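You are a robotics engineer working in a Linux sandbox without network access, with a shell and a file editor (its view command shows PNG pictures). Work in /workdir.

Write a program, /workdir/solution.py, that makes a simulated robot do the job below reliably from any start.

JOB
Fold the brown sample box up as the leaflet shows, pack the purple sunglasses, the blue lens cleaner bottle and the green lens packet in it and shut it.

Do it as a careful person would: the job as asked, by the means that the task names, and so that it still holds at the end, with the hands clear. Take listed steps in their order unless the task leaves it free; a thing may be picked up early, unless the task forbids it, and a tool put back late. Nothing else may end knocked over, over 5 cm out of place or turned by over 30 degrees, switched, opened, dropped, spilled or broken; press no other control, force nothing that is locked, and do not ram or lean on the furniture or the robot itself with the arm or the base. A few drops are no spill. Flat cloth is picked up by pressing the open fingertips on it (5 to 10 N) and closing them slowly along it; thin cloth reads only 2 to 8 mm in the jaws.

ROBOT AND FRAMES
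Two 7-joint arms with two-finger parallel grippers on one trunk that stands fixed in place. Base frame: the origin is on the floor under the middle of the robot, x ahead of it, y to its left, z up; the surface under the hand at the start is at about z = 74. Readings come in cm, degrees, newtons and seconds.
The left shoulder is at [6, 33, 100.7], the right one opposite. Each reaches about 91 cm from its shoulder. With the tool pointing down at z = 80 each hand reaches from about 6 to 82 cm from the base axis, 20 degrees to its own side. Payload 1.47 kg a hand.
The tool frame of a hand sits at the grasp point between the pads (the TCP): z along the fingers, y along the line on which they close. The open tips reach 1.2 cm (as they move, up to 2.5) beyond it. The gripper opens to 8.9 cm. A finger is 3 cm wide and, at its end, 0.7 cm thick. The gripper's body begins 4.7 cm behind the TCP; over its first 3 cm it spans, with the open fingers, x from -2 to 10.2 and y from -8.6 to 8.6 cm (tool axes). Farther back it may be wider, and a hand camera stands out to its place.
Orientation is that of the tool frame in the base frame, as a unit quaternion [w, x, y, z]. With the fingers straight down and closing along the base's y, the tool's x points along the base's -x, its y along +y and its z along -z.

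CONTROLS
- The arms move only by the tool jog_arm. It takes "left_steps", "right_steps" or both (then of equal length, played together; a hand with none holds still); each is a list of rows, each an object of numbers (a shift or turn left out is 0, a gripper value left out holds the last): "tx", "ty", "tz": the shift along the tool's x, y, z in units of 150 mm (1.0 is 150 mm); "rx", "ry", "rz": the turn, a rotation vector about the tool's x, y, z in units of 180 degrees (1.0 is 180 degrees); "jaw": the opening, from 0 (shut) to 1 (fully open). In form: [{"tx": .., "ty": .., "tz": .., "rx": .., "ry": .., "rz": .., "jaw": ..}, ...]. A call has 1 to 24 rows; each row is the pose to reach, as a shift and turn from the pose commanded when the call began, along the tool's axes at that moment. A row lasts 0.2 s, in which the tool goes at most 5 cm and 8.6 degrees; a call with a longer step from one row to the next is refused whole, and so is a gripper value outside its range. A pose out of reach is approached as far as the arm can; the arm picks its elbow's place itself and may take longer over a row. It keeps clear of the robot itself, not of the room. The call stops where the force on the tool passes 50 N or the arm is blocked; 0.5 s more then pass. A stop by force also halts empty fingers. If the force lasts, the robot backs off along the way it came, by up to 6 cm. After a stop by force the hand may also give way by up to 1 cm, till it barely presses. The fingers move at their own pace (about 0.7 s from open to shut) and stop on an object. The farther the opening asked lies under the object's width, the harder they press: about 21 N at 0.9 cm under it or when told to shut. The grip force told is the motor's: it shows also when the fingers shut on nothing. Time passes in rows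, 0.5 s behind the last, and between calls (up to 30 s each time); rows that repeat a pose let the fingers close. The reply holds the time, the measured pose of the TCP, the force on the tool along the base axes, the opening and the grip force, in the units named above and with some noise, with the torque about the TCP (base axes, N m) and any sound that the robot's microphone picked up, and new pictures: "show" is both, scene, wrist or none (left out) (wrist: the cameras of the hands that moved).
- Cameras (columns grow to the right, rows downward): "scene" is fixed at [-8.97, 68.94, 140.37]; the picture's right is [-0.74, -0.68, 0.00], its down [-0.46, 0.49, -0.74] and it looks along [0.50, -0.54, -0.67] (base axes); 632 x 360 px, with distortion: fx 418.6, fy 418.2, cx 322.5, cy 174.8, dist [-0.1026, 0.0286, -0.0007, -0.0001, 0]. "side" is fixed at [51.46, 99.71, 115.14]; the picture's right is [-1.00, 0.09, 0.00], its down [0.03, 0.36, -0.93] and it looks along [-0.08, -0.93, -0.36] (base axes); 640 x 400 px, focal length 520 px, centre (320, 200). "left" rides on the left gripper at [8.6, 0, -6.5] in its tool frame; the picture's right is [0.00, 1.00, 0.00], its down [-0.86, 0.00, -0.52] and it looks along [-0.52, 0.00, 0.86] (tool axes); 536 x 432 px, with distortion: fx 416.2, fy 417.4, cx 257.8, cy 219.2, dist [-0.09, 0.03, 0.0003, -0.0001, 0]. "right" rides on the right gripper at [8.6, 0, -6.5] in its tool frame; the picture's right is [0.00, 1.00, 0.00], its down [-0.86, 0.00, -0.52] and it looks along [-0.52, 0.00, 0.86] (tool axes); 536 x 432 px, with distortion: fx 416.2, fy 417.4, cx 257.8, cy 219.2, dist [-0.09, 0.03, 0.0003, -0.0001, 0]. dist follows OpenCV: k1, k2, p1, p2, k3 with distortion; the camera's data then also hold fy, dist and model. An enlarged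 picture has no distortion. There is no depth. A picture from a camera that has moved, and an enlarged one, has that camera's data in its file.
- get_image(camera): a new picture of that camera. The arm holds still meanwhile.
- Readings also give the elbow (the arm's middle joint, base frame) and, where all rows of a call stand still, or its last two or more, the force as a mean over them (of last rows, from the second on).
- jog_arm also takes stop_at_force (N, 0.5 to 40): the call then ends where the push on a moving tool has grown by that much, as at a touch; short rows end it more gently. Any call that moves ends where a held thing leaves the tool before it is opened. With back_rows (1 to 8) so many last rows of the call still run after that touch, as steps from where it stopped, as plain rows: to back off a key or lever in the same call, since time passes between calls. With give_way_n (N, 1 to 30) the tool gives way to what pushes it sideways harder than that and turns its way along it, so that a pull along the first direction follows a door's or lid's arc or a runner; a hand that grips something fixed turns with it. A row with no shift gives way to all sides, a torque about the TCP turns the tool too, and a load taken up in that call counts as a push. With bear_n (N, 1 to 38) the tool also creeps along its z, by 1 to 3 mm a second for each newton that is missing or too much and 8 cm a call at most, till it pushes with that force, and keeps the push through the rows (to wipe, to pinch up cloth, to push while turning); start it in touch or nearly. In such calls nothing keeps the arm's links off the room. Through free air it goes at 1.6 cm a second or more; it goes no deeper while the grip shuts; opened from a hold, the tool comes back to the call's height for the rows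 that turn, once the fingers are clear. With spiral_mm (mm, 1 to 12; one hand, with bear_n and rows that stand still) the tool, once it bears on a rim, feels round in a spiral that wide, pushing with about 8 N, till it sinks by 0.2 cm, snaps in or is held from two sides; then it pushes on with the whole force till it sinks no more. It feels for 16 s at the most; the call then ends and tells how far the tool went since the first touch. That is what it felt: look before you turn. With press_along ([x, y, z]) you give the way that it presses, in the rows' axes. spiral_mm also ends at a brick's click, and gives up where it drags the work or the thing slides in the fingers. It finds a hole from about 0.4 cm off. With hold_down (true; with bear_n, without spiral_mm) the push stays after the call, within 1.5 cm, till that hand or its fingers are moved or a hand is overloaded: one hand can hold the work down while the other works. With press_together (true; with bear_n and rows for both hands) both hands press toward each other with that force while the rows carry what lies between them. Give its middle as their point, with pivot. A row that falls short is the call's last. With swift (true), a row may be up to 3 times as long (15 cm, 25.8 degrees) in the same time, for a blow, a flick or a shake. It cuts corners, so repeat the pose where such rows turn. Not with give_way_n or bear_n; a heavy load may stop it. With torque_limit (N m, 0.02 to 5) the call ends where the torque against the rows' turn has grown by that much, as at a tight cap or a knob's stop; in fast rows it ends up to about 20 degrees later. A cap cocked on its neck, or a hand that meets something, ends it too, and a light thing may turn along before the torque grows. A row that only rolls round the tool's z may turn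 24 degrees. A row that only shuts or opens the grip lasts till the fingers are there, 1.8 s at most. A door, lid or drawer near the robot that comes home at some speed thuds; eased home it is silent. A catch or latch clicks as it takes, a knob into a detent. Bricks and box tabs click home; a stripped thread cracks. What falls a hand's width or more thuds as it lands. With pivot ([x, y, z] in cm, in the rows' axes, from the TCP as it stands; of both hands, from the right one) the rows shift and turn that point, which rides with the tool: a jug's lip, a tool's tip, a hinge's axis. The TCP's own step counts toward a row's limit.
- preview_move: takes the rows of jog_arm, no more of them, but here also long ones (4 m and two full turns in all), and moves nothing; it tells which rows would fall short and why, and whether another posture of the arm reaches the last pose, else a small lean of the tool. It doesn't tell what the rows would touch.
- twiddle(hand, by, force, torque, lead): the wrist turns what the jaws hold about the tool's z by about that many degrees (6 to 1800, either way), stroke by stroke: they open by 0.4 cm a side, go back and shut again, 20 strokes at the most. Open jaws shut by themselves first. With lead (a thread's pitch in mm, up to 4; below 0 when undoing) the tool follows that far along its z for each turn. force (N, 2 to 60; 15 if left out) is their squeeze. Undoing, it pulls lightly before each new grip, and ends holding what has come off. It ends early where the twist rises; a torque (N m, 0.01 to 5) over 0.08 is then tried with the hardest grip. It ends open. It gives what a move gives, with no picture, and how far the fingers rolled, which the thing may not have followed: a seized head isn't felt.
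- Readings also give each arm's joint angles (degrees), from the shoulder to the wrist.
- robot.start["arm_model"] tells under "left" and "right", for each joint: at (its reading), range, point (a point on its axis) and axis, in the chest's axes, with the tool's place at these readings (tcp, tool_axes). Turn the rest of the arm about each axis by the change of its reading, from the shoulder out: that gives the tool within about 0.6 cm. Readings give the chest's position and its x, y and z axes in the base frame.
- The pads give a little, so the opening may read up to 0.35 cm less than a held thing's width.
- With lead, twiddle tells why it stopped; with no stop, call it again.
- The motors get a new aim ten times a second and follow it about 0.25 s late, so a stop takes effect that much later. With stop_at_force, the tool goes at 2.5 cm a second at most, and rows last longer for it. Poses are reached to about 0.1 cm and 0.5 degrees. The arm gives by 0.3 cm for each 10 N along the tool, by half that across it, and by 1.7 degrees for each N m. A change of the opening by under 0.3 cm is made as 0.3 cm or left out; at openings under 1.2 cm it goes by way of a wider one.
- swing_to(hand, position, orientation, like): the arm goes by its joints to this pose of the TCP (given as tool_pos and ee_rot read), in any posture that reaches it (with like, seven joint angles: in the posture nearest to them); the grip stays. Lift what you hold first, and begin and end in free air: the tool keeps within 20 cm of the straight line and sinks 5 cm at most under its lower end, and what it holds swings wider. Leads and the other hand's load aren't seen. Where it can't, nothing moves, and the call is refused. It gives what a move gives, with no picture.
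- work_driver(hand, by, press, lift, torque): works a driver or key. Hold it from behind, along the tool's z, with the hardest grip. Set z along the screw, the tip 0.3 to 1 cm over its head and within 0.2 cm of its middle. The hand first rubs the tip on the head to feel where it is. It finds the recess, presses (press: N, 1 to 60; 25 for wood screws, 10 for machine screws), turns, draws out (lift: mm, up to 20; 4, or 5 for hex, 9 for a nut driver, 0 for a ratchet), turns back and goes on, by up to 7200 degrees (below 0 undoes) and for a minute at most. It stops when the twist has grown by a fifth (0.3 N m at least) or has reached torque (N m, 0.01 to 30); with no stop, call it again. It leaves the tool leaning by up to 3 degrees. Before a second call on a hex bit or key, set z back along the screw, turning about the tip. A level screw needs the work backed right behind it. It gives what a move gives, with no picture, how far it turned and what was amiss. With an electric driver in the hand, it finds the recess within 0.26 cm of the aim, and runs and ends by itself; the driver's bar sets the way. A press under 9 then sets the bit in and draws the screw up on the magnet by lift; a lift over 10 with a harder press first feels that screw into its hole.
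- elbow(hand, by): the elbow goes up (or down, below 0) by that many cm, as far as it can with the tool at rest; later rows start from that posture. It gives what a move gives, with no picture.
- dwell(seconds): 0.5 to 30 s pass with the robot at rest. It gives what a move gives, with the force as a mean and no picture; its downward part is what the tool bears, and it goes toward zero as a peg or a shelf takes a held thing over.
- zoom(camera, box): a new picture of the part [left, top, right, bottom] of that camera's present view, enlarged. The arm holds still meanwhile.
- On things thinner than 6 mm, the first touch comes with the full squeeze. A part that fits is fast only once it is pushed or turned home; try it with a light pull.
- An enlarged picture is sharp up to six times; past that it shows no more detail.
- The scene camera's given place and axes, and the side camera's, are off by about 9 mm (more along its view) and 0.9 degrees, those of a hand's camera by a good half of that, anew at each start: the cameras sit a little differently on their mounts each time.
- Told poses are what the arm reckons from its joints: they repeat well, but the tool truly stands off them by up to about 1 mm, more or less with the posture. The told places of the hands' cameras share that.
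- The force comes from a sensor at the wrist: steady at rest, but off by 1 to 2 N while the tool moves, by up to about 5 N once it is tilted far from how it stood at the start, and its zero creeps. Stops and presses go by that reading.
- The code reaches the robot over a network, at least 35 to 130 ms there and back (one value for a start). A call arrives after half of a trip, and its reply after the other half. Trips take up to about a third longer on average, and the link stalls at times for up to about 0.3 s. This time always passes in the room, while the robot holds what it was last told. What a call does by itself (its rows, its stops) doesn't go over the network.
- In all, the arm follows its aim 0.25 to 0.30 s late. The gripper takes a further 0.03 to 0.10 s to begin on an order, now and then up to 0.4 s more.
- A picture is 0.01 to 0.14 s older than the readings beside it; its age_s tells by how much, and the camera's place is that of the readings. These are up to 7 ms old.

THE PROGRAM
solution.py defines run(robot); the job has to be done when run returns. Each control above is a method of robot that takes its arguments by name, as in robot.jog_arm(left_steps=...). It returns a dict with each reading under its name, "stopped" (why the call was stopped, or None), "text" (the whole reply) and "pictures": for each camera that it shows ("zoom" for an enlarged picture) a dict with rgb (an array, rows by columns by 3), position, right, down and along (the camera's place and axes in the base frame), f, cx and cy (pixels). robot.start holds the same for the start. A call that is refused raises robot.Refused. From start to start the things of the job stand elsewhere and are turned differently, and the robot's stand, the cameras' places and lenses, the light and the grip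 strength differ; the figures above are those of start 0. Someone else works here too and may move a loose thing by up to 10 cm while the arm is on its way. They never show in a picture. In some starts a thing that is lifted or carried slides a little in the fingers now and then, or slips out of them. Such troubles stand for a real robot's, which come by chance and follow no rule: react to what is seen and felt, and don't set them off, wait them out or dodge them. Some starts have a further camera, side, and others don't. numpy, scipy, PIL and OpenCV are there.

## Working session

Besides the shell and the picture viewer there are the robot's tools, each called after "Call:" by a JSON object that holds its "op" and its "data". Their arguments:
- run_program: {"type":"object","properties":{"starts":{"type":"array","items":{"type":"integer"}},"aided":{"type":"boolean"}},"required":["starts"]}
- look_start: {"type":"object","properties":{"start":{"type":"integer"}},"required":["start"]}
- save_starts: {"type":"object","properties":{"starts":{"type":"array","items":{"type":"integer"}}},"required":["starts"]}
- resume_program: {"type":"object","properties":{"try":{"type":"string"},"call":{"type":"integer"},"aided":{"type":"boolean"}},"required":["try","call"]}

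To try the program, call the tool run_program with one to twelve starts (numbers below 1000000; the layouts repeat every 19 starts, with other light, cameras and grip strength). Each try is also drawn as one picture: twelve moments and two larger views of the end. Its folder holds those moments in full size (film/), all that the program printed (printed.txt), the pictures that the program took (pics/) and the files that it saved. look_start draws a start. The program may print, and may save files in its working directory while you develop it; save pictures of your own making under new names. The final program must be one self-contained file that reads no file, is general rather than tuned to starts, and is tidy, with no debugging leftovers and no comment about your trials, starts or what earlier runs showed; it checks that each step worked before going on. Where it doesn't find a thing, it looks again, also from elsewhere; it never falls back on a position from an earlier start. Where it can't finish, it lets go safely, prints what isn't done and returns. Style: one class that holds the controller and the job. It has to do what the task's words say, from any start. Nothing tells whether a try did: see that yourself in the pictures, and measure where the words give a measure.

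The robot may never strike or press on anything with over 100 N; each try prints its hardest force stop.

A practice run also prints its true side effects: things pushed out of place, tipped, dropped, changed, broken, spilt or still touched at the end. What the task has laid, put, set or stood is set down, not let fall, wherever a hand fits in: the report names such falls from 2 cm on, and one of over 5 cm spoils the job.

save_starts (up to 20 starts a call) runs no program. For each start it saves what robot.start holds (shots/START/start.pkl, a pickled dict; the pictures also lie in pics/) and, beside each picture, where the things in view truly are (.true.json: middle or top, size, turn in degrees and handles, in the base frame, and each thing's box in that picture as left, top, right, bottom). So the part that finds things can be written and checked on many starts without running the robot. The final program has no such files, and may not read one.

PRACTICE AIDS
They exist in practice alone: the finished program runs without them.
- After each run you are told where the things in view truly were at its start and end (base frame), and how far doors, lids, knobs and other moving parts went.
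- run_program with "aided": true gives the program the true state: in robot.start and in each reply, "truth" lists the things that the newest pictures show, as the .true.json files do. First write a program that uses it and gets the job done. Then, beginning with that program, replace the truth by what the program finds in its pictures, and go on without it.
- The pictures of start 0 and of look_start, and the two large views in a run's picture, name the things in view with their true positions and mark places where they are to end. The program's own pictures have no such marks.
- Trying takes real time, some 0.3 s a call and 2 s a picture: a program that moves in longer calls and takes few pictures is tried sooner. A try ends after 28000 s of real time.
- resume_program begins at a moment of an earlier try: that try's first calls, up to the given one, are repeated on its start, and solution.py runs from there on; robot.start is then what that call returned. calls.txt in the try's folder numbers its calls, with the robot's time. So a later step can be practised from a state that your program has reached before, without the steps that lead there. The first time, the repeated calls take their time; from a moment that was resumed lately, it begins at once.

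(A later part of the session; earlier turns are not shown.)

Call:
{"op": "run_program", "data": {"starts": [0,1,2,10], "aided": true}}

```text
start 0: the program ran to its end; ended at 619 s after 296 calls; force stops 0; side effects: none; picture: runs/044_start0/film.png
truly, at the start (base frame, cm): brown sample box middle [40.6, 20.2, 74.1], turned 11.0 degrees; purple sunglasses middle [34.0, -14.5, 76.3], turned 34.0 degrees; brown sample box inside top [40.5, 20.3, 74.3], turned 11.0 degrees; blue lens cleaner bottle middle [34.9, -24.1, 75.6], turned 38.0 degrees; green lens packet middle [42.0, -19.4, 75.4], turned 29.0 degrees; purple sunglasses inner arm middle [33.2, -13.9, 75.2], turned to -0.0 degrees (shut 0.0, open 86.0); purple sunglasses outer arm middle [33.7, -13.6, 74.8], turned to 0.6 degrees (shut 0.0, open 86.0); goods tray middle [36.7, -18.7, 74.5], turned 34.0 degrees; brown sample box back wall middle [38.7, 29.7, 74.1], turned to -0.0 degrees (shut 90.0, open 0.0); brown sample box front wall middle [42.4, 10.7, 74.1], turned to -0.0 degrees (shut 90.0, open 0.0); brown sample box right side middle [51.8, 22.4, 74.1], turned to 0.0 degrees (shut 90.0, open 0.0); brown sample box left side middle [29.4, 18.0, 74.1], turned to 0.0 degrees (shut 90.0, open 0.0); brown sample box wall top middle [42.9, 8.1, 74.1], turned to -0.0 degrees (shut 90.0, open 0.0); brown sample box right back ear middle [49.9, 31.8, 74.1], turned to 0.0 degrees (shut 90.0, open 0.0); brown sample box right front ear middle [53.7, 12.6, 74.1], turned to -0.0 degrees (shut 90.0, open 0.0); brown sample box inner wall middle [43.4, 5.6, 74.1], turned to 0.0 degrees (shut 90.0, open 0.0)
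truly, at the end (base frame, cm): brown sample box middle [36.8, 11.9, 74.1], turned -91.0 degrees; purple sunglasses middle [34.0, -14.5, 76.3], turned 34.0 degrees; brown sample box inside top [37.0, 11.9, 74.3], turned -91.0 degrees; blue lens cleaner bottle middle [34.9, -24.1, 75.6], turned 38.0 degrees; green lens packet middle [42.0, -19.4, 75.4], turned 29.0 degrees; brown sample box left lid wing middle [37.4, 20.3, 77.0], turned to 100.4 degrees (shut 90.0, open 0.0); brown sample box right lid wing middle [37.1, 3.5, 77.0], turned to 99.7 degrees (shut 90.0, open 0.0); brown sample box left side middle [36.9, 21.1, 76.4], turned to 89.7 degrees (shut 90.0, open 0.0); brown sample box right side middle [36.7, 2.7, 76.4], turned to 89.1 degrees (shut 90.0, open 0.0); brown sample box left back ear middle [44.0, 18.4, 76.4], turned to 89.4 degrees (shut 90.0, open 0.0); brown sample box right back ear middle [43.8, 5.2, 76.4], turned to 89.4 degrees (shut 90.0, open 0.0); brown sample box lid middle [37.5, 11.9, 78.6], turned to 92.8 degrees (shut 90.0, open 0.0); brown sample box back wall middle [44.3, 11.8, 76.4], turned to 87.2 degrees (shut 90.0, open 0.0); brown sample box right front ear middle [29.6, 5.7, 76.4], turned to 89.6 degrees (shut 90.0, open 0.0); brown sample box left front ear middle [29.8, 18.3, 76.4], turned to 89.6 degrees (shut 90.0, open 0.0); brown sample box wall top middle [29.7, 12.0, 78.7], turned to 86.3 degrees (shut 90.0, open 0.0)
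truly, parts that move: purple sunglasses inner arm turns from 0 (shut) to 86 (open) degrees: -0 at the start, -0 to -0 on the way, -0 at the end; purple sunglasses outer arm turns from 0 (shut) to 86 (open) degrees: 0.6 at the start, 0.6 to 0.6 on the way, 0.6 at the end; brown sample box back wall turns from 90 (shut) to 0 (open) degrees: -0 at the start, -1.4 to 90.7 on the way, 87.2 at the end; brown sample box front wall turns from 90 (shut) to 0 (open) degrees: -0 at the start, -0 to 90.6 on the way, 89.3 at the end; brown sample box right side turns from 90 (shut) to 0 (open) degrees: 0 at the start, 0 to 148.9 on the way, 89.1 at the end; brown sample box left side turns from 90 (shut) to 0 (open) degrees: 0 at the start, 0 to 152.2 on the way, 89.7 at the end; brown sample box wall top turns from 90 (shut) to 0 (open) degrees: -0 at the start, -0 to 97.9 on the way, 86.3 at the end; brown sample box right back ear turns from 90 (shut) to 0 (open) degrees: 0 at the start, -37.5 to 157.8 on the way, 89.4 at the end

start 1: the program ran to its end; ended at 23 s after 11 calls; force stops 0; side effects: sample box right side is still touched; sample box left side is still touched; picture: runs/044_start1/film.png
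truly, at the start (base frame, cm): brown sample box middle [52.1, 23.2, 74.1], turned -51.0 degrees; purple sunglasses middle [53.1, -16.9, 76.3], turned -165.0 degrees; brown sample box inside top [52.3, 23.3, 74.3], turned -51.0 degrees; blue lens cleaner bottle middle [55.4, -7.6, 75.6], turned -162.0 degrees; green lens packet middle [47.2, -9.7, 75.4], turned -171.0 degrees; goods tray middle [51.9, -12.1, 74.5], turned -166.0 degrees; purple sunglasses inner arm middle [53.7, -17.8, 75.2], turned to -0.0 degrees (shut 0.0, open 86.0); purple sunglasses outer arm middle [53.0, -17.9, 74.8], turned to 0.6 degrees (shut 0.0, open 86.0); brown sample box right front ear middle [51.7, 8.1, 74.1], turned to -0.0 degrees (shut 90.0, open 0.0); brown sample box left front ear middle [37.2, 25.7, 74.1], turned to -0.0 degrees (shut 90.0, open 0.0); brown sample box front wall middle [44.7, 17.0, 74.1], turned to -0.0 degrees (shut 90.0, open 0.0); brown sample box left side middle [44.9, 32.0, 74.1], turned to 0.0 degrees (shut 90.0, open 0.0); brown sample box wall top middle [42.7, 15.4, 74.1], turned to -0.0 degrees (shut 90.0, open 0.0); brown sample box inner wall middle [40.7, 13.8, 74.1], turned to 0.0 degrees (shut 90.0, open 0.0); brown sample box right side middle [59.4, 14.4, 74.1], turned to 0.0 degrees (shut 90.0, open 0.0); brown sample box left back ear middle [52.3, 38.1, 74.1], turned to 0.0 degrees (shut 90.0, open 0.0)
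truly, at the end (base frame, cm): brown sample box middle [52.2, 23.2, 74.1], turned -51.0 degrees; purple sunglasses middle [53.1, -16.9, 76.3], turned -165.0 degrees; brown sample box inside top [52.3, 23.3, 74.3], turned -51.0 degrees; blue lens cleaner bottle middle [55.4, -7.6, 75.6], turned -162.0 degrees; green lens packet middle [47.2, -9.7, 75.4], turned -171.0 degrees; brown sample box left side middle [44.9, 32.0, 74.1], turned to -0.0 degrees (shut 90.0, open 0.0); brown sample box right side middle [59.5, 14.4, 74.1], turned to -0.0 degrees (shut 90.0, open 0.0); brown sample box right front ear middle [51.8, 8.1, 74.2], turned to 0.0 degrees (shut 90.0, open 0.0); brown sample box left back ear middle [52.4, 38.1, 74.2], turned to 0.0 degrees (shut 90.0, open 0.0); brown sample box front wall middle [44.7, 17.1, 74.2], turned to 0.0 degrees (shut 90.0, open 0.0); brown sample box back wall middle [59.7, 29.4, 74.1], turned to 0.0 degrees (shut 90.0, open 0.0); brown sample box left front ear middle [37.3, 25.7, 74.2], turned to 0.0 degrees (shut 90.0, open 0.0); brown sample box wall top middle [42.7, 15.4, 74.2], turned to -0.0 degrees (shut 90.0, open 0.0); brown sample box right back ear middle [66.9, 20.5, 74.2], turned to 0.0 degrees (shut 90.0, open 0.0); brown sample box inner wall middle [40.8, 13.8, 74.2], turned to -0.0 degrees (shut 90.0, open 0.0); brown sample box left lid wing middle [60.3, 43.4, 74.1], turned to 0.0 degrees (shut 90.0, open 0.0)
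truly, parts that move: purple sunglasses inner arm turns from 0 (shut) to 86 (open) degrees: -0 at the start, -0 to -0 on the way, -0 at the end; purple sunglasses outer arm turns from 0 (shut) to 86 (open) degrees: 0.6 at the start, 0.6 to 0.6 on the way, 0.6 at the end; brown sample box right front ear turns from 90 (shut) to 0 (open) degrees: -0 at the start, -0 to -0 on the way, 0 at the end; brown sample box left front ear turns from 90 (shut) to 0 (open) degrees: -0 at the start, -0 to -0 on the way, 0 at the end; brown sample box front wall turns from 90 (shut) to 0 (open) degrees: -0 at the start, -0 to -0 on the way, 0 at the end; brown sample box left side turns from 90 (shut) to 0 (open) degrees: 0 at the start, 0 to 0 on the way, -0 at the end; brown sample box wall top turns from 90 (shut) to 0 (open) degrees: -0 at the start, -0 to -0 on the way, -0 at the end; brown sample box inner wall turns from 90 (shut) to 0 (open) degrees: 0 at the start, 0 to 0 on the way, -0 at the end
solution.py:639: RuntimeWarning: divide by zero encountered in scalar divide
  lag *= min(0.25 + 0.6 * length, 1.3) / length
solution.py:639: RuntimeWarning: invalid value encountered in multiply
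  lag *= min(0.25 + 0.6 * length, 1.3) / length
Refused('NaN is not a number from -10 to 10')

start 2: the program ran to its end; ended at 516 s after 249 calls; force stops 0; side effects: sample box front is still touched; sample box roll is still touched; picture: runs/044_start2/film.png
truly, at the start (base frame, cm): brown sample box middle [40.7, 22.7, 74.1], turned -87.0 degrees; purple sunglasses middle [40.6, -3.6, 76.3], turned 30.0 degrees; brown sample box inside top [40.8, 22.7, 74.3], turned -87.0 degrees; blue lens cleaner bottle middle [40.7, -13.1, 75.6], turned 33.0 degrees; green lens packet middle [48.2, -9.0, 75.4], turned 24.0 degrees; goods tray middle [42.9, -7.9, 74.5], turned 29.0 degrees; purple sunglasses inner arm middle [39.8, -2.9, 75.2], turned to -0.0 degrees (shut 0.0, open 86.0); purple sunglasses outer arm middle [40.3, -2.6, 74.8], turned to 0.6 degrees (shut 0.0, open 86.0); brown sample box right side middle [41.2, 11.3, 74.1], turned to 0.0 degrees (shut 90.0, open 0.0); brown sample box back wall middle [50.3, 23.1, 74.1], turned to -0.0 degrees (shut 90.0, open 0.0); brown sample box right back ear middle [50.8, 11.7, 74.1], turned to 0.0 degrees (shut 90.0, open 0.0); brown sample box front wall middle [31.0, 22.2, 74.1], turned to -0.0 degrees (shut 90.0, open 0.0); brown sample box right front ear middle [31.2, 10.8, 74.1], turned to -0.0 degrees (shut 90.0, open 0.0); brown sample box wall top middle [28.4, 22.1, 74.1], turned to -0.0 degrees (shut 90.0, open 0.0); brown sample box left side middle [40.2, 34.1, 74.1], turned to 0.0 degrees (shut 90.0, open 0.0); brown sample box inner wall middle [25.9, 22.0, 74.1], turned to 0.0 degrees (shut 90.0, open 0.0)
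truly, at the end (base frame, cm): brown sample box middle [39.3, 20.0, 74.1], turned -91.0 degrees; purple sunglasses middle [40.6, -3.6, 76.3], turned 30.0 degrees; brown sample box inside top [39.5, 20.0, 74.3], turned -91.0 degrees; blue lens cleaner bottle middle [40.7, -13.1, 75.6], turned 33.0 degrees; green lens packet middle [48.2, -9.0, 75.4], turned 24.0 degrees; brown sample box wall top middle [32.2, 20.1, 78.7], turned to 90.5 degrees (shut 90.0, open 0.0); brown sample box front wall middle [31.9, 20.1, 76.4], turned to 89.4 degrees (shut 90.0, open 0.0); brown sample box inner wall middle [32.6, 20.1, 76.4], turned to 88.6 degrees (shut 90.0, open 0.0); brown sample box right front ear middle [32.2, 13.8, 76.4], turned to 89.6 degrees (shut 90.0, open 0.0); brown sample box left front ear middle [32.3, 26.4, 76.4], turned to 89.6 degrees (shut 90.0, open 0.0); brown sample box right side middle [39.2, 10.9, 76.4], turned to 90.0 degrees (shut 90.0, open 0.0); brown sample box left side middle [39.4, 29.2, 76.4], turned to 90.3 degrees (shut 90.0, open 0.0); brown sample box right back ear middle [46.2, 13.3, 76.4], turned to 93.5 degrees (shut 90.0, open 0.0); brown sample box left back ear middle [46.3, 26.6, 76.4], turned to 92.9 degrees (shut 90.0, open 0.0); brown sample box back wall middle [48.5, 19.9, 75.6], turned to 39.2 degrees (shut 90.0, open 0.0); brown sample box left lid wing middle [54.8, 28.3, 82.9], turned to 100.9 degrees (shut 90.0, open 0.0)
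truly, parts that move: purple sunglasses inner arm turns from 0 (shut) to 86 (open) degrees: -0 at the start, -0 to -0 on the way, -0 at the end; purple sunglasses outer arm turns from 0 (shut) to 86 (open) degrees: 0.6 at the start, 0.6 to 0.6 on the way, 0.6 at the end; brown sample box right side turns from 90 (shut) to 0 (open) degrees: 0 at the start, 0 to 152.4 on the way, 90 at the end; brown sample box back wall turns from 90 (shut) to 0 (open) degrees: -0 at the start, -1.4 to 86.8 on the way, 39.2 at the end; brown sample box right back ear turns from 90 (shut) to 0 (open) degrees: 0 at the start, -51.1 to 159.5 on the way, 93.5 at the end; brown sample box front wall turns from 90 (shut) to 0 (open) degrees: -0 at the start, -0 to 90.6 on the way, 89.4 at the end; brown sample box right front ear turns from 90 (shut) to 0 (open) degrees: -0 at the start, -51.1 to 145.4 on the way, 89.6 at the end; brown sample box wall top turns from 90 (shut) to 0 (open) degrees: -0 at the start, -0 to 98.2 on the way, 90.5 at the end
Refused('it found no way there; nothing moved')

start 10: the program ran to its end; ended at 449 s after 217 calls; force stops 1, the hardest at 51 N; side effects: none; picture: runs/044_start10/film.png
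truly, at the start (base frame, cm): brown sample box middle [48.6, 23.7, 74.1], turned -117.0 degrees; purple sunglasses middle [49.3, -4.8, 76.3], turned 43.0 degrees; brown sample box inside top [48.8, 23.7, 74.3], turned -117.0 degrees; blue lens cleaner bottle middle [51.6, -14.1, 75.6], turned 46.0 degrees; green lens packet middle [57.9, -8.4, 75.4], turned 37.0 degrees; purple sunglasses inner arm middle [48.4, -4.2, 75.2], turned to -0.0 degrees (shut 0.0, open 86.0); purple sunglasses outer arm middle [48.9, -3.8, 74.8], turned to 0.6 degrees (shut 0.0, open 86.0); goods tray middle [52.6, -8.5, 74.5], turned 42.0 degrees; brown sample box right side middle [43.5, 13.6, 74.1], turned to 0.0 degrees (shut 90.0, open 0.0); brown sample box right front ear middle [34.6, 18.1, 74.1], turned to -0.0 degrees (shut 90.0, open 0.0); brown sample box front wall middle [40.0, 28.1, 74.1], turned to -0.0 degrees (shut 90.0, open 0.0); brown sample box wall top middle [37.7, 29.3, 74.1], turned to -0.0 degrees (shut 90.0, open 0.0); brown sample box inner wall middle [35.4, 30.4, 74.1], turned to 0.0 degrees (shut 90.0, open 0.0); brown sample box right back ear middle [52.0, 9.2, 74.1], turned to 0.0 degrees (shut 90.0, open 0.0); brown sample box back wall middle [57.3, 19.3, 74.1], turned to -0.0 degrees (shut 90.0, open 0.0); brown sample box left side middle [53.8, 33.9, 74.1], turned to 0.0 degrees (shut 90.0, open 0.0)
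truly, at the end (base frame, cm): brown sample box middle [43.5, 19.9, 74.2], turned -89.0 degrees; purple sunglasses middle [49.3, -4.8, 76.3], turned 43.0 degrees; brown sample box inside top [43.7, 19.9, 74.3], turned -89.0 degrees; blue lens cleaner bottle middle [51.6, -14.1, 75.6], turned 46.0 degrees; green lens packet middle [57.9, -8.4, 75.4], turned 37.0 degrees; brown sample box right side middle [43.7, 10.3, 76.4], turned to 79.2 degrees (shut 90.0, open 0.0); brown sample box right back ear middle [50.6, 13.0, 76.8], turned to 93.9 degrees (shut 90.0, open 0.0); brown sample box left side middle [43.3, 29.1, 76.4], turned to 89.4 degrees (shut 90.0, open 0.0); brown sample box right front ear middle [36.3, 13.0, 76.9], turned to 83.8 degrees (shut 90.0, open 0.0); brown sample box inner wall middle [32.5, 19.6, 80.4], turned to 1.1 degrees (shut 90.0, open 0.0); brown sample box left back ear middle [50.3, 26.7, 76.4], turned to 93.4 degrees (shut 90.0, open 0.0); brown sample box wall top middle [33.2, 19.7, 78.0], turned to 22.5 degrees (shut 90.0, open 0.0); brown sample box left front ear middle [36.1, 26.1, 76.4], turned to 86.7 degrees (shut 90.0, open 0.0); brown sample box front wall middle [34.7, 19.7, 75.9], turned to 51.1 degrees (shut 90.0, open 0.0); purple sunglasses inner arm middle [48.4, -4.2, 75.2], turned to -0.0 degrees (shut 0.0, open 86.0); brown sample box back wall middle [53.2, 20.1, 74.2], turned to -0.0 degrees (shut 90.0, open 0.0)
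truly, parts that move: purple sunglasses inner arm turns from 0 (shut) to 86 (open) degrees: -0 at the start, -0 to -0 on the way, -0 at the end; purple sunglasses outer arm turns from 0 (shut) to 86 (open) degrees: 0.6 at the start, 0.6 to 0.6 on the way, 0.6 at the end; brown sample box right side turns from 90 (shut) to 0 (open) degrees: 0 at the start, 0 to 150.6 on the way, 79.2 at the end; brown sample box right front ear turns from 90 (shut) to 0 (open) degrees: -0 at the start, -44.4 to 145.6 on the way, 83.8 at the end; brown sample box front wall turns from 90 (shut) to 0 (open) degrees: -0 at the start, -0 to 90.3 on the way, 51.1 at the end; brown sample box wall top turns from 90 (shut) to 0 (open) degrees: -0 at the start, -0 to 38 on the way, 22.5 at the end; brown sample box inner wall turns from 90 (shut) to 0 (open) degrees: 0 at the start, -5.8 to 11 on the way, 1.1 at the end; brown sample box right back ear turns from 90 (shut) to 0 (open) degrees: 0 at the start, -44.3 to 159.7 on the way, 93.9 at the end
RuntimeError('the front wall did not lock in its slots')
```

```bash
cd /workdir; cat runs/044_start0/log.txt
```

```text
  fit#1 1.00 e(0.35,-0.04,-0.2) 
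4 t11 miss [  4.4   5.2 100.8] [ 36.5  15.  -90. ] L[0 0 0] R[0 0 0] e(0.35,-0.04,-0.2)
11 t27 dragged L[-3  5 13] R[ 5 -4 13] e(3.65,3.46,35.8)
  fit#5 0.99 e(0.34,-0.05,-0.4) 
18 t37 miss [ 0.9  1.5 64.6] [ 36.5  15.  -90. ] L[ 0 -1  0] R[0 0 0] e(0.34,-0.05,-0.4)
25 t52 dragged L[-3  1 10] R[ 5  0 10] e(1.74,0.55,41.6)
  fit#9 1.00 e(0.33,-0.07,-0.6) 
32 t63 miss [-0.6  0.9 22.4] [ 36.5  15.  -90. ] L[0 0 0] R[-1  0  0] e(0.33,-0.07,-0.6)
39 t78 dragged L[-4 -3 10] R[ 2  3 10] e(-0.67,0.93,21.4)
  fit#13 1.00 e(0.38,-0.11,0.3) 
46 t87 miss [ 0.5 -0.1  0.3] [ 36.5  15.  -90. ] L[0 0 0] R[-1  0  0] e(0.38,-0.11,0.3)
  fit#17 1.00 e(0.03,0.11,0.2) 
CHECKPOINT lay_out 52
  fit#18 1.00 e(0.12,0.11,0.2) 
61 t109 push 0.02 4.0 [-11.7  -0.8   3.3] L[-11  -1   4] R[ 6 -6 28] e(0.12,0.11,-0.8)
62 t111 prised ls=32 [-10.4   0.9   1.7] L[-10   1   2] R[ 6 -6 28] e(0.12,0.11,-0.8)
64 t118 bent ls=144 lfe=-18 lbe=-18 [-8.4 -5.6 20.3] L[-8 -6 21] R[ 8 -5 28] e(0.02,0.31,-0.8)
  fit#20 1.00 e(0.13,0.14,-0.5) ls=91/89 lfe=-25/-24 lbe=-26/-24
  fit#21 1.00 e(0.07,0.09,-0.5) 
80 t149 push -0.05 3.99 [11.5 -1.5  5.4] L[-1 -3 27] R[11 -2  6] e(-0.03,0.09,-0.5)
81 t151 prised rs=30 [9.7 0.7 0.4] L[-1 -3 29] R[9 1 1] e(-0.03,0.09,-0.5)
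83 t158 bent rs=144 rfe=-18 rbe=-18 [ 8.9 -4.3 14.5] L[-6 -3 28] R[ 8 -4 15] e(-0.03,-0.31,-0.5)
  fit#23 1.00 e(0.12,0.20,-0.2) ls=90/88 lfe=-24/-24 lbe=-26/-24 rs=88/87 rfe=-19/-17 rbe=-18/-17
CHECKPOINT fold_sides 90
  fit#24 1.00 e(0.15,0.21,-0.2) 
96 t187 ear85 lfe=77 ls=91 L[ 0 -1  0] R[10  0 28] e(-0.45,0.61,-2.2)
97 t189 ear lfe=147 ls=84 L[ 0 -1  0] R[10  0 27] e(-0.45,0.61,-2.2)
100 t203 ear85 lbe=88 ls=86 L[0 0 0] R[ 8  1 27] e(-0.45,0.51,-2.2)
101 t205 ear lbe=161 ls=85 L[ 1  0 -1] R[ 8  1 27] e(-0.35,0.51,-2.2)
  fit#26 1.00 e(0.14,0.14,-0.0) ls=86/85 lfe=83/86 lbe=98/94 rs=88/87 rfe=-19/-17 rbe=-18/-17
  fit#27 1.00 e(0.14,0.11,0.0) 
115 t236 ear85 rfe=81 rs=92 L[-9  1 28] R[ 0 -1  0] e(-0.16,-0.39,1.0)
116 t238 ear rfe=144 rs=84 L[-9  1 28] R[-1 -1  0] e(-0.16,-0.29,1.0)
119 t252 ear85 rbe=83 rs=87 L[-7  1 28] R[0 0 0] e(-0.16,-0.29,1.0)
120 t254 ear rbe=158 rs=87 L[-7  1 28] R[-1  0  0] e(-0.16,-0.19,1.0)
  fit#29 1.00 e(0.08,0.21,0.1) ls=86/85 lfe=84/85 lbe=100/94 rs=86/85 rfe=85/84 rbe=96/93
CHECKPOINT fold_ears 127
  fit#31 1.00 e(0.13,0.14,-0.7) ls=86/85 lfe=83/85 lbe=102/94 rs=89/88 rfe=85/84 rbe=95/93
  fit#32 1.00 e(0.15,0.13,-0.6) 
146 t302 set 0.1 front=0 rim=0 inner=-0 L[ 0 -3 27] R[ 1 -7  0] e(0.05,0.13,-0.6)
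147 t305 rising front=11 rim=8 inner=7 L[-1 -3 29] R[ 2 -7  1] e(-0.05,0.13,-0.6)
148 t306 rising front=21 rim=14 inner=13 L[ 0 -2 28] R[ 1 -7  2] e(-0.05,0.13,-0.6)
149 t308 risen front=77 rim=8 inner=6 L[ 0 -2 28] R[-1 -2  1] e(-0.05,0.13,-0.6)
  fit#34 1.00 e(0.10,0.18,-0.4) front=39/41 ls=88/86 lfe=82/86 lbe=105/94 rs=87/86 rfe=85/84 rbe=95/93
  fit#35 1.00 e(0.09,0.22,-0.4) 
164 t337 risen front=90 rim=5 inner=4 rs=85 lfe=90 rfe=90 L[ 0 -4 30] R[ 0 -2  0] e(0.09,0.22,-0.4)
165 t340 tipped front=90 rim=66 inner=11 rs=86 lfe=95 rfe=95 L[ 0 -4 29] R[-1  0  3] e(-0.01,0.22,-0.4)
166 t342 low front=90 rim=98 inner=48 rs=90 lfe=91 rfe=91 L[ 0 -3 28] R[ 0 -3  9] e(-0.01,0.22,-0.4)
168 t348 shut front=89 rim=79 inner=88 1.65 L[ 0 -3 27] R[-4  5 -5] e(-0.01,0.32,-0.4) tilt1
171 t354 shut front=90 rim=70 inner=110 0.95 L[ 2 -2 25] R[-3  2 -8] e(-0.01,0.32,-0.4) tilt1
   !! 174 heard: click, click
175 t363 ease 2 front=91 rim=87 inner=92 L[ 4 -2 24] R[0 0 0] e(-0.11,0.52,0.6) tilt1
  fit#37 1.00 e(0.15,0.19,-0.7) front=88/89 lbe=106/93 rbe=95/93
CHECKPOINT fold_front 184
192 t395 tipped back=-1 lid=0 0.95 L[ 0  0 -1] R[ 0 -1  0] e(0.30,0.30,0.0) tilt16
194 t398 down back=-1 lid=8 lw=4 L[ 0  0 -2] R[ 0 -1  2] e(-0.20,0.20,0.0) tilt2
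195 t401 swept back=-1 lid=9 lw=3 L[0 1 0] R[ 0 -2  3] e(0.00,0.20,0.0) tilt2
  fit#39 1.00 e(0.00,0.13,-0.1) back=41/41 lid=1/0 lbe=107/93 rbe=93/93
CHECKPOINT fold_back 205
  fit#40 0.98 e(-0.04,0.07,-0.2) 
213 t441 pinched back=86 lid=0 rw=0 0.31 L[-1 -4 28] R[1 1 1] e(-0.04,0.07,-0.2)
216 t450 bent back=38 lid=-0 rw=60 L[ 0 -3 27] R[0 0 0] e(-0.04,0.07,-0.2)
221 t463 creased back=84 lid=5 rw=172 0.64 L[-2 -3 27] R[3 1 0] e(-0.14,0.07,-1.2)
  fit#42 1.00 e(0.07,0.15,-0.8) back=39/39 lid=0/-0 lbe=104/93 rw=102/100 rbe=92/93
  fit#43 1.00 e(0.12,0.18,-0.8) 
238 t498 pinched back=85 lid=-0 lw=0 0.31 L[0 1 1] R[ 5 -5 28] e(0.12,0.08,-0.8)
241 t507 bent back=39 lid=-0 lw=60 L[0 0 0] R[ 4 -4 28] e(0.02,0.08,-0.8)
246 t521 creased back=84 lid=6 lw=172 0.64 L[-4  1 -2] R[ 4 -3 27] e(-0.08,0.18,0.2)
  fit#45 1.00 e(0.07,0.16,-0.7) back=39/40 lid=1/-0 lw=100/100 lbe=102/93 rw=99/100 rbe=93/93
  fit#46 1.00 e(0.05,0.20,-0.8) 
263 t554 pinched back=83 lid=6 flap=-1 0.28 L[-1  1  0] R[ 6 -6 29] e(0.05,0.20,-0.8)
264 t556 bent back=34 lid=2 flap=101 L[-1  2  2] R[ 4 -4 27] e(-0.15,0.10,0.2)
  fit#48 1.00 e(-0.01,0.15,-0.2) back=38/39 lid=2/0 flap=50/49 lw=100/100 lbe=95/93 rw=99/100 rbe=93/93
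CHECKPOINT fold_lid 271
279 t587 up back=85 lid=5 flap=49 lw=100 rw=100 L[-1  1 -1] R[ 3 -4 14] e(-0.01,0.15,-0.2) tilt3
280 t591 61 back=91 lid=60 flap=49 lw=100 rw=100 L[0 2 1] R[ 2 -2 15] e(-0.01,0.05,-0.2)
   !! 281 stopped in row 2 (right hand): the held thing left the tool; the commanded pose is now the measured one
283 t594 70 back=91 lid=68 flap=49 lw=100 rw=100 L[-1  0  2] R[0 0 0] e(0.19,0.05,-0.2)
285 t599 guided back=89 lid=67 flap=102 lw=100 rw=100 L[1 3 5] R[ 0 -4 -2] e(0.19,0.05,-0.2)
286 t601 84 back=89 lid=82 flap=94 lw=100 rw=100 L[-1  2  4] R[ 0 -1  0] e(0.19,0.05,-0.2)
288 t604 pressed back=87 lid=93 flap=87 lw=100 rw=100 L[-1  1  2] R[0 0 0] e(0.49,0.05,-0.2)
289 t606 released back=87 lid=93 flap=87 lw=100 rw=100 L[-1  0  0] R[ 0 -1  0] e(0.49,0.05,-0.2)
  fit#50 0.88 e(0.03,0.17,-0.1) back=87/87 lid=89/93 flap=85/87 lw=100/100 lbe=95/89 rw=97/100 rbe=93/89
CHECKPOINT shut 296
```

```bash
cd /workdir && cat runs/044_start10/log.txt; echo ======; cat runs/044_start2/log.txt
```

```text
  fit#1 1.00 e(0.78,0.44,0.4) 
4 t11 miss [  8.5   1.1 -26.6] [ 40.8  23.  -90. ] L[0 0 0] R[0 0 0] e(0.78,0.44,0.4)
11 t28 dragged L[-3  5 11] R[ 0  2 11] e(7.98,1.04,-21.6)
  fit#5 1.00 e(0.79,0.33,0.4) 
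18 t37 miss [ 1.   0.3 -4.6] [ 40.8  23.  -90. ] L[0 0 0] R[0 0 0] e(0.79,0.33,0.4)
25 t52 dragged L[-2  5  9] R[-2 -1 10] e(1.39,0.43,-3.6)
  fit#9 1.00 e(0.72,0.34,0.5) 
32 t61 miss [ 0.3  0.1 -0.5] [ 40.8  23.  -90. ] L[0 0 0] R[0 0 0] e(0.72,0.34,0.5)
  fit#13 1.00 e(0.04,0.12,0.2) 
CHECKPOINT lay_out 38
  fit#14 0.99 e(0.11,0.08,0.2) 
47 t85 push -0.06 3.95 [-11.    0.5   0.9] L[-11   1   1] R[ 8 -5 28] e(0.01,0.08,0.2)
48 t88 prised ls=34 [-10.5   0.2   1.5] L[-11   0   2] R[ 8 -5 28] e(0.01,0.08,0.2)
50 t94 bent ls=144 lfe=-19 lbe=-19 [-6.  -6.3 20.3] L[-6 -6 20] R[ 8 -4 28] e(0.01,0.08,0.2)
  fit#16 1.00 e(0.12,0.09,0.3) ls=91/89 lfe=-28/-27 lbe=-28/-27
  fit#17 0.98 e(0.12,0.07,0.4) 
66 t126 push -0.03 4.01 [11.8 -2.6  6.7] L[ 0 -5 28] R[12 -3  7] e(0.02,0.07,0.4)
67 t128 prised rs=4 [ 0.2  0.2 -0.1] L[ 0 -5 28] R[0 0 0] e(0.02,0.07,0.4)
  fit#19 0.99 e(0.05,0.14,0.4) ls=91/89 lfe=-27/-27 lbe=-28/-27 rs=4/4
  fit#20 0.99 e(0.05,0.12,0.5) 
83 t153 push -0.04 4.08 [13.2 -3.1  7.3] L[ 0 -5 28] R[13 -3  7] e(0.05,0.12,0.5)
84 t156 prised rs=33 [ 7.5 -0.9 -0.9] L[ 0 -5 28] R[ 7 -1 -1] e(0.05,0.12,0.5)
86 t161 bent rs=144 rfe=-19 rbe=-19 [10.2 -4.3 14.8] L[-5 -3 27] R[10 -4 15] e(-0.05,-0.18,-0.5)
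  fit#22 1.00 e(0.07,0.18,-0.2) ls=90/89 lfe=-27/-27 lbe=-27/-27 rs=89/88 rfe=-21/-21 rbe=-22/-21
CHECKPOINT fold_sides 93
  fit#23 0.99 e(0.07,0.11,-0.2) 
99 t190 ear85 lfe=77 ls=91 L[ 0 -1  0] R[10 -2 28] e(-0.33,0.31,-1.2)
100 t192 ear lfe=143 ls=86 L[ 0 -1  0] R[ 9 -2 28] e(-0.33,0.31,-1.2)
103 t207 ear85 lbe=88 ls=87 L[0 1 0] R[ 7 -1 26] e(-0.33,0.21,-1.2)
104 t209 ear lbe=159 ls=88 L[0 0 0] R[ 7 -1 26] e(-0.33,0.21,-2.2)
  fit#25 0.99 e(0.14,0.16,-0.3) ls=88/87 lfe=83/83 lbe=96/94 rs=89/88 rfe=-21/-21 rbe=-22/-21
  fit#26 0.96 e(0.15,0.12,-0.2) 
118 t240 ear85 rfe=77 rs=92 L[-8  0 28] R[ 0 -1  0] e(-0.35,-0.48,2.8)
119 t242 ear rfe=146 rs=83 L[-8  0 28] R[0 0 0] e(-0.35,-0.48,2.8)
122 t257 ear85 rbe=87 rs=87 L[-6  0 28] R[0 0 0] e(-0.35,-0.38,2.8)
123 t259 ear rbe=160 rs=86 L[-7  0 28] R[0 0 0] e(-0.35,-0.38,2.8)
  fit#28 1.00 e(0.10,0.17,0.3) ls=89/87 lfe=83/83 lbe=96/94 rs=86/85 rfe=85/85 rbe=96/94
CHECKPOINT fold_ears 130
  fit#30 1.00 e(0.09,0.12,-0.3) ls=88/87 lfe=83/83 lbe=96/94 rs=90/88 rfe=85/85 rbe=97/94
  fit#31 1.00 e(0.11,0.08,-0.3) 
149 t306 set 0.11 front=0 rim=-0 inner=-0 L[ 0 -4 26] R[ 1 -6  0] e(0.11,0.08,-0.3)
150 t308 rising front=11 rim=8 inner=7 L[ 1 -3 28] R[ 2 -6  0] e(0.01,0.08,-0.3)
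151 t310 rising front=23 rim=12 inner=11 L[ 1 -3 28] R[ 2 -6  2] e(-0.09,0.08,-0.3)
152 t312 risen front=77 rim=7 inner=6 L[ 1 -3 28] R[ 1 -2  1] e(-0.09,0.08,-0.3)
  fit#33 1.00 e(0.11,0.17,-0.3) front=42/41 ls=89/86 lfe=83/83 lbe=96/94 rs=88/87 rfe=86/85 rbe=97/94
  fit#34 0.99 e(0.12,0.15,-0.4) 
167 t342 risen front=90 rim=5 inner=4 rs=86 lfe=90 rfe=90 L[ 0 -4 27] R[ 1 -2  0] e(0.02,0.15,-0.4)
168 t345 tipped front=72 rim=38 inner=3 rs=86 lfe=87 rfe=87 L[ 0 -4 26] R[ 1 -1  2] e(0.02,0.15,-0.4)
169 t348 low front=89 rim=29 inner=1 rs=86 lfe=90 rfe=90 L[ 1 -3 28] R[ 6 -4 16] e(0.02,0.15,-0.4)
171 t357 shut front=90 rim=18 inner=-2 1.11 L[ 1 -3 28] R[ 1 -3  9] e(0.02,0.15,-0.4)
   !! 174 stopped in row 14 (left hand): the force on the tool passed its limit at 51 N (the readings are from after the stop); the commanded pose is now the measured one
175 t367 ease 0 front=79 rim=25 inner=-0 L[-2  0  0] R[2 0 1] e(-1.28,1.45,1.6)
176 t369 ease 0 front=75 rim=26 inner=-0 L[0 0 0] R[ 0 -1  1] e(-1.48,1.55,1.6)
177 t370 ease 0 front=90 rim=10 inner=-5 L[0 0 1] R[0 0 3] e(-0.98,1.45,1.6) tilt1
178 t372 ease 0 front=77 rim=21 inner=-1 L[0 0 0] R[ 1 -1  3] e(-1.28,1.45,0.6)
186 t386 shut front=89 rim=12 inner=-4 0.63 L[ 2 -5 26] R[0 4 0] e(-1.18,1.45,0.6)
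190 t396 ease 0 front=81 rim=22 inner=-2 L[-7  0 12] R[5 0 4] e(-0.98,2.55,-0.4)
191 t397 ease 0 front=80 rim=24 inner=-2 L[-7  0 12] R[4 1 4] e(-0.98,2.55,-0.4)
192 t398 ease 0 front=89 rim=12 inner=-4 L[-7  1 12] R[5 0 4] e(-0.88,2.75,0.6)
193 t400 ease 0 front=86 rim=20 inner=-4 L[-7  1 11] R[4 1 4] e(-0.88,2.75,0.6)
201 t415 shut front=90 rim=4 inner=-6 0.59 L[ 1 -5 26] R[-1  5  2] e(-1.28,2.75,1.6)
205 t424 ease 0 front=76 rim=18 inner=0 L[0 0 0] R[ 1 -1  4] e(-1.28,2.75,0.6)
206 t426 ease 0 front=73 rim=19 inner=0 L[0 0 0] R[0 0 0] e(-1.48,2.75,0.6)
207 t432 ease 0 front=87 rim=16 inner=-1 L[ 0 -1  0] R[0 1 2] e(-0.88,2.75,1.6)
208 t434 ease 0 front=77 rim=24 inner=1 L[0 0 0] R[0 0 0] e(-1.38,2.75,0.6)
  fit#36 0.88 e(0.06,0.14,0.5) front=46/51 lbe=95/93 rbe=96/94
Traceback (most recent call last):
  File "solution.py", line 1162, in run
    try: main(d)
         ~~~~^^^
  File "solution.py", line 1167, in main
    d.tag=st; getattr(d,st)(); d.checkpoint(st)
              ~~~~~~~~~~~~~^^
  File "solution.py", line 917, in fold_front
    raise RuntimeError('the front wall did not lock in its slots')
RuntimeError: the front wall did not lock in its slots

======
  fit#1 1.00 e(0.14,0.17,-0.5) 
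4 t11 miss [ 4.3 -0.1  2.5] [ 36.5  23.  -90. ] L[0 0 0] R[0 0 0] e(0.14,0.17,-0.5)
11 t26 dragged L[-1  4 10] R[ 1  4 10] e(4.74,-0.23,2.5)
  fit#5 1.00 e(0.18,0.23,0.2) 
18 t35 miss [-0.4  0.3  0.2] [ 36.5  23.  -90. ] L[0 0 0] R[0 0 0] e(0.18,0.23,0.2)
  fit#9 1.00 e(0.05,0.11,0.3) 
CHECKPOINT lay_out 24
  fit#10 1.00 e(0.06,0.12,0.2) 
33 t56 push -0.02 4.08 [-15.6  -0.9   1.8] L[-15  -1   2] R[ 8 -4 28] e(0.06,0.02,0.2)
34 t58 prised ls=34 [-10.1  -0.6   1.5] L[-10  -1   2] R[ 8 -4 28] e(0.06,0.02,0.2)
36 t64 bent ls=144 lfe=-19 lbe=-19 [-6.7 -6.9 21.8] L[-7 -7 22] R[10 -3 28] e(-0.04,0.22,0.2)
  fit#12 1.00 e(0.05,0.11,0.3) ls=91/90 lfe=-29/-28 lbe=-30/-28
  fit#13 0.99 e(0.05,0.12,0.4) 
52 t96 push -0.02 3.97 [11.3 -2.8  7.3] L[-1 -4 28] R[11 -3  7] e(0.05,0.12,0.4)
53 t98 prised rs=26 [ 9.6 -0.9 -0.2] L[-1 -4 28] R[10 -1  0] e(0.05,0.12,0.4)
55 t104 bent rs=144 rfe=-19 rbe=-19 [11.2 -4.3 16.8] L[-6 -2 28] R[11 -4 17] e(-0.05,-0.18,-0.6)
  fit#15 1.00 e(0.07,0.13,-0.3) ls=90/90 lfe=-28/-28 lbe=-30/-28 rs=89/89 rfe=-25/-25 rbe=-26/-25
CHECKPOINT fold_sides 62
  fit#16 1.00 e(0.11,0.06,-0.3) 
68 t134 ear85 lfe=80 ls=91 L[ 0 -1  0] R[ 9 -1 27] e(-0.29,0.26,-1.3)
69 t136 ear lfe=143 ls=85 L[ 0 -1  0] R[ 9 -1 27] e(-0.29,0.26,-2.3)
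72 t149 ear85 lbe=86 ls=87 L[0 1 0] R[ 8 -1 28] e(-0.29,0.16,-2.3)
73 t152 ear lbe=158 ls=88 L[0 0 0] R[ 8 -1 28] e(-0.29,0.16,-2.3)
  fit#18 1.00 e(0.12,0.09,-0.3) ls=88/86 lfe=82/83 lbe=96/94 rs=89/89 rfe=-25/-25 rbe=-26/-25
  fit#19 0.96 e(0.10,0.10,-0.2) 
87 t182 ear85 rfe=80 rs=92 L[-9  1 26] R[ 0 -1  0] e(-0.30,-0.40,1.8)
88 t184 ear rfe=145 rs=84 L[-9  1 26] R[0 0 0] e(-0.30,-0.40,1.8)
91 t198 ear85 rbe=84 rs=86 L[-7  1 27] R[0 1 0] e(-0.30,-0.30,2.8)
92 t200 ear rbe=160 rs=87 L[-7  1 27] R[0 0 0] e(-0.30,-0.30,2.8)
  fit#21 0.99 e(0.09,0.07,0.3) ls=88/86 lfe=82/83 lbe=100/93 rs=87/86 rfe=84/84 rbe=97/94
CHECKPOINT fold_ears 99
  fit#23 1.00 e(0.12,0.13,0.2) ls=87/86 lfe=82/83 lbe=104/93 rs=90/89 rfe=84/84 rbe=96/94
  fit#24 0.99 e(0.11,0.11,0.3) 
118 t245 set 0.18 front=-0 rim=0 inner=-0 L[ 1 -4 28] R[ 1 -7  1] e(0.01,0.11,0.3)
119 t247 rising front=11 rim=8 inner=8 L[ 0 -2 27] R[ 2 -6  0] e(0.01,0.11,0.3)
120 t249 rising front=21 rim=15 inner=13 L[ 0 -2 27] R[ 2 -6  2] e(-0.09,0.11,0.3)
121 t251 risen front=77 rim=8 inner=7 L[ 0 -2 28] R[ 1 -2  1] e(-0.09,0.11,0.3)
   !! 123 right hand out of reach, approached as far as the arm can: row 5 (row 5: the arm would meet the other arm; short by 1.5 cm and 0.0 degrees)
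  fit#26 1.00 e(0.07,0.07,0.2) front=41/41 ls=86/85 lfe=82/83 lbe=97/93 rs=88/87 rfe=84/84 rbe=97/94
  fit#27 0.98 e(0.07,0.07,0.3) 
136 t280 risen front=90 rim=5 inner=4 rs=86 lfe=90 rfe=90 L[ 1 -4 28] R[ 0 -1  0] e(0.07,0.07,0.3)
137 t283 tipped front=91 rim=66 inner=11 rs=86 lfe=96 rfe=95 L[ 0 -4 27] R[0 1 3] e(0.07,0.07,0.3)
138 t285 low front=91 rim=98 inner=47 rs=90 lfe=92 rfe=92 L[ 1 -3 27] R[ 0 -2  8] e(-0.03,0.07,0.3)
140 t290 shut front=89 rim=79 inner=88 1.63 L[ 2 -4 28] R[-4  4  0] e(-0.03,0.17,-0.7)
143 t296 shut front=90 rim=70 inner=110 0.96 L[ 2 -3 29] R[-7  4 -8] e(-0.03,0.27,-0.7) tilt1
   !! 147 heard: click, click
147 t306 ease 2 front=91 rim=92 inner=87 L[ 4 -2 24] R[0 0 0] e(-0.03,0.47,0.3)
  fit#29 1.00 e(0.14,0.08,-0.3) front=88/89 lbe=97/93 rbe=95/94
CHECKPOINT fold_front 156
164 t338 tipped back=-1 lid=0 0.96 L[0 0 0] R[0 0 0] e(0.30,0.20,0.0) tilt15
166 t340 down back=-1 lid=9 lw=4 L[-1  0 -1] R[1 0 2] e(-0.10,0.10,1.0) tilt2
167 t343 swept back=-1 lid=9 lw=3 L[0 1 0] R[ 0 -1  4] e(0.00,0.10,0.0) tilt1
  fit#31 1.00 e(-0.05,0.06,-0.2) back=41/41 lid=1/0 lbe=94/93 rbe=94/94
CHECKPOINT fold_back 177
  fit#32 0.95 e(-0.08,0.00,-0.1) 
185 t383 pinched back=86 lid=0 rw=0 0.29 L[ 0 -4 27] R[0 1 2] e(-0.08,0.00,-0.1)
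188 t392 bent back=38 lid=-0 rw=60 L[-1 -3 28] R[0 0 0] e(-0.08,0.10,-0.1)
193 t405 creased back=86 lid=4 rw=172 0.61 L[-1 -3 28] R[4 1 0] e(-0.28,-0.10,-1.1)
  fit#34 0.99 e(0.01,0.10,-0.2) back=39/39 lid=0/-0 lbe=94/93 rw=103/100 rbe=93/94
  fit#35 0.99 e(0.01,0.12,-0.2) 
210 t439 pinched back=86 lid=-0 lw=0 0.29 L[-1  1  1] R[ 7 -5 28] e(-0.09,0.02,-0.2)
213 t448 bent back=39 lid=-0 lw=60 L[0 0 0] R[ 6 -4 27] e(-0.09,0.02,-0.2)
218 t460 creased back=87 lid=4 lw=172 0.64 L[-5  1  1] R[ 6 -3 28] e(-0.29,0.02,0.8)
  fit#37 1.00 e(0.04,0.11,-0.2) back=39/40 lid=1/0 lw=101/101 lbe=94/93 rw=100/100 rbe=94/94
  fit#38 1.00 e(-0.04,0.15,-0.3) 
235 t493 pinched back=83 lid=6 flap=-1 0.29 L[0 0 2] R[ 7 -5 28] e(-0.04,0.05,-0.3)
236 t495 bent back=34 lid=2 flap=102 L[-1  2  3] R[ 6 -3 27] e(-0.14,0.05,-0.3)
  fit#40 1.00 e(-0.05,0.06,-0.4) back=39/39 lid=1/0 flap=50/50 lw=101/101 lbe=93/93 rw=100/100 rbe=94/94
CHECKPOINT fold_lid 243
l('swing_to', hand=hand, position=position.tolist(), orientation=[w, x, y, z],
                      like=self.posture(hand, position, rotation))
  File "solution.py", line 1134, in call
    r=super().call(control,**a); s.keep(r); s.out['log'][-1]['control']=control
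  File "solution.py", line 191, in call
    reply = getattr(self.robot, control)(**arguments)
    return self._answer()
           ~~~~~~~~~~~~^^
Refused: it found no way there; nothing moved
```

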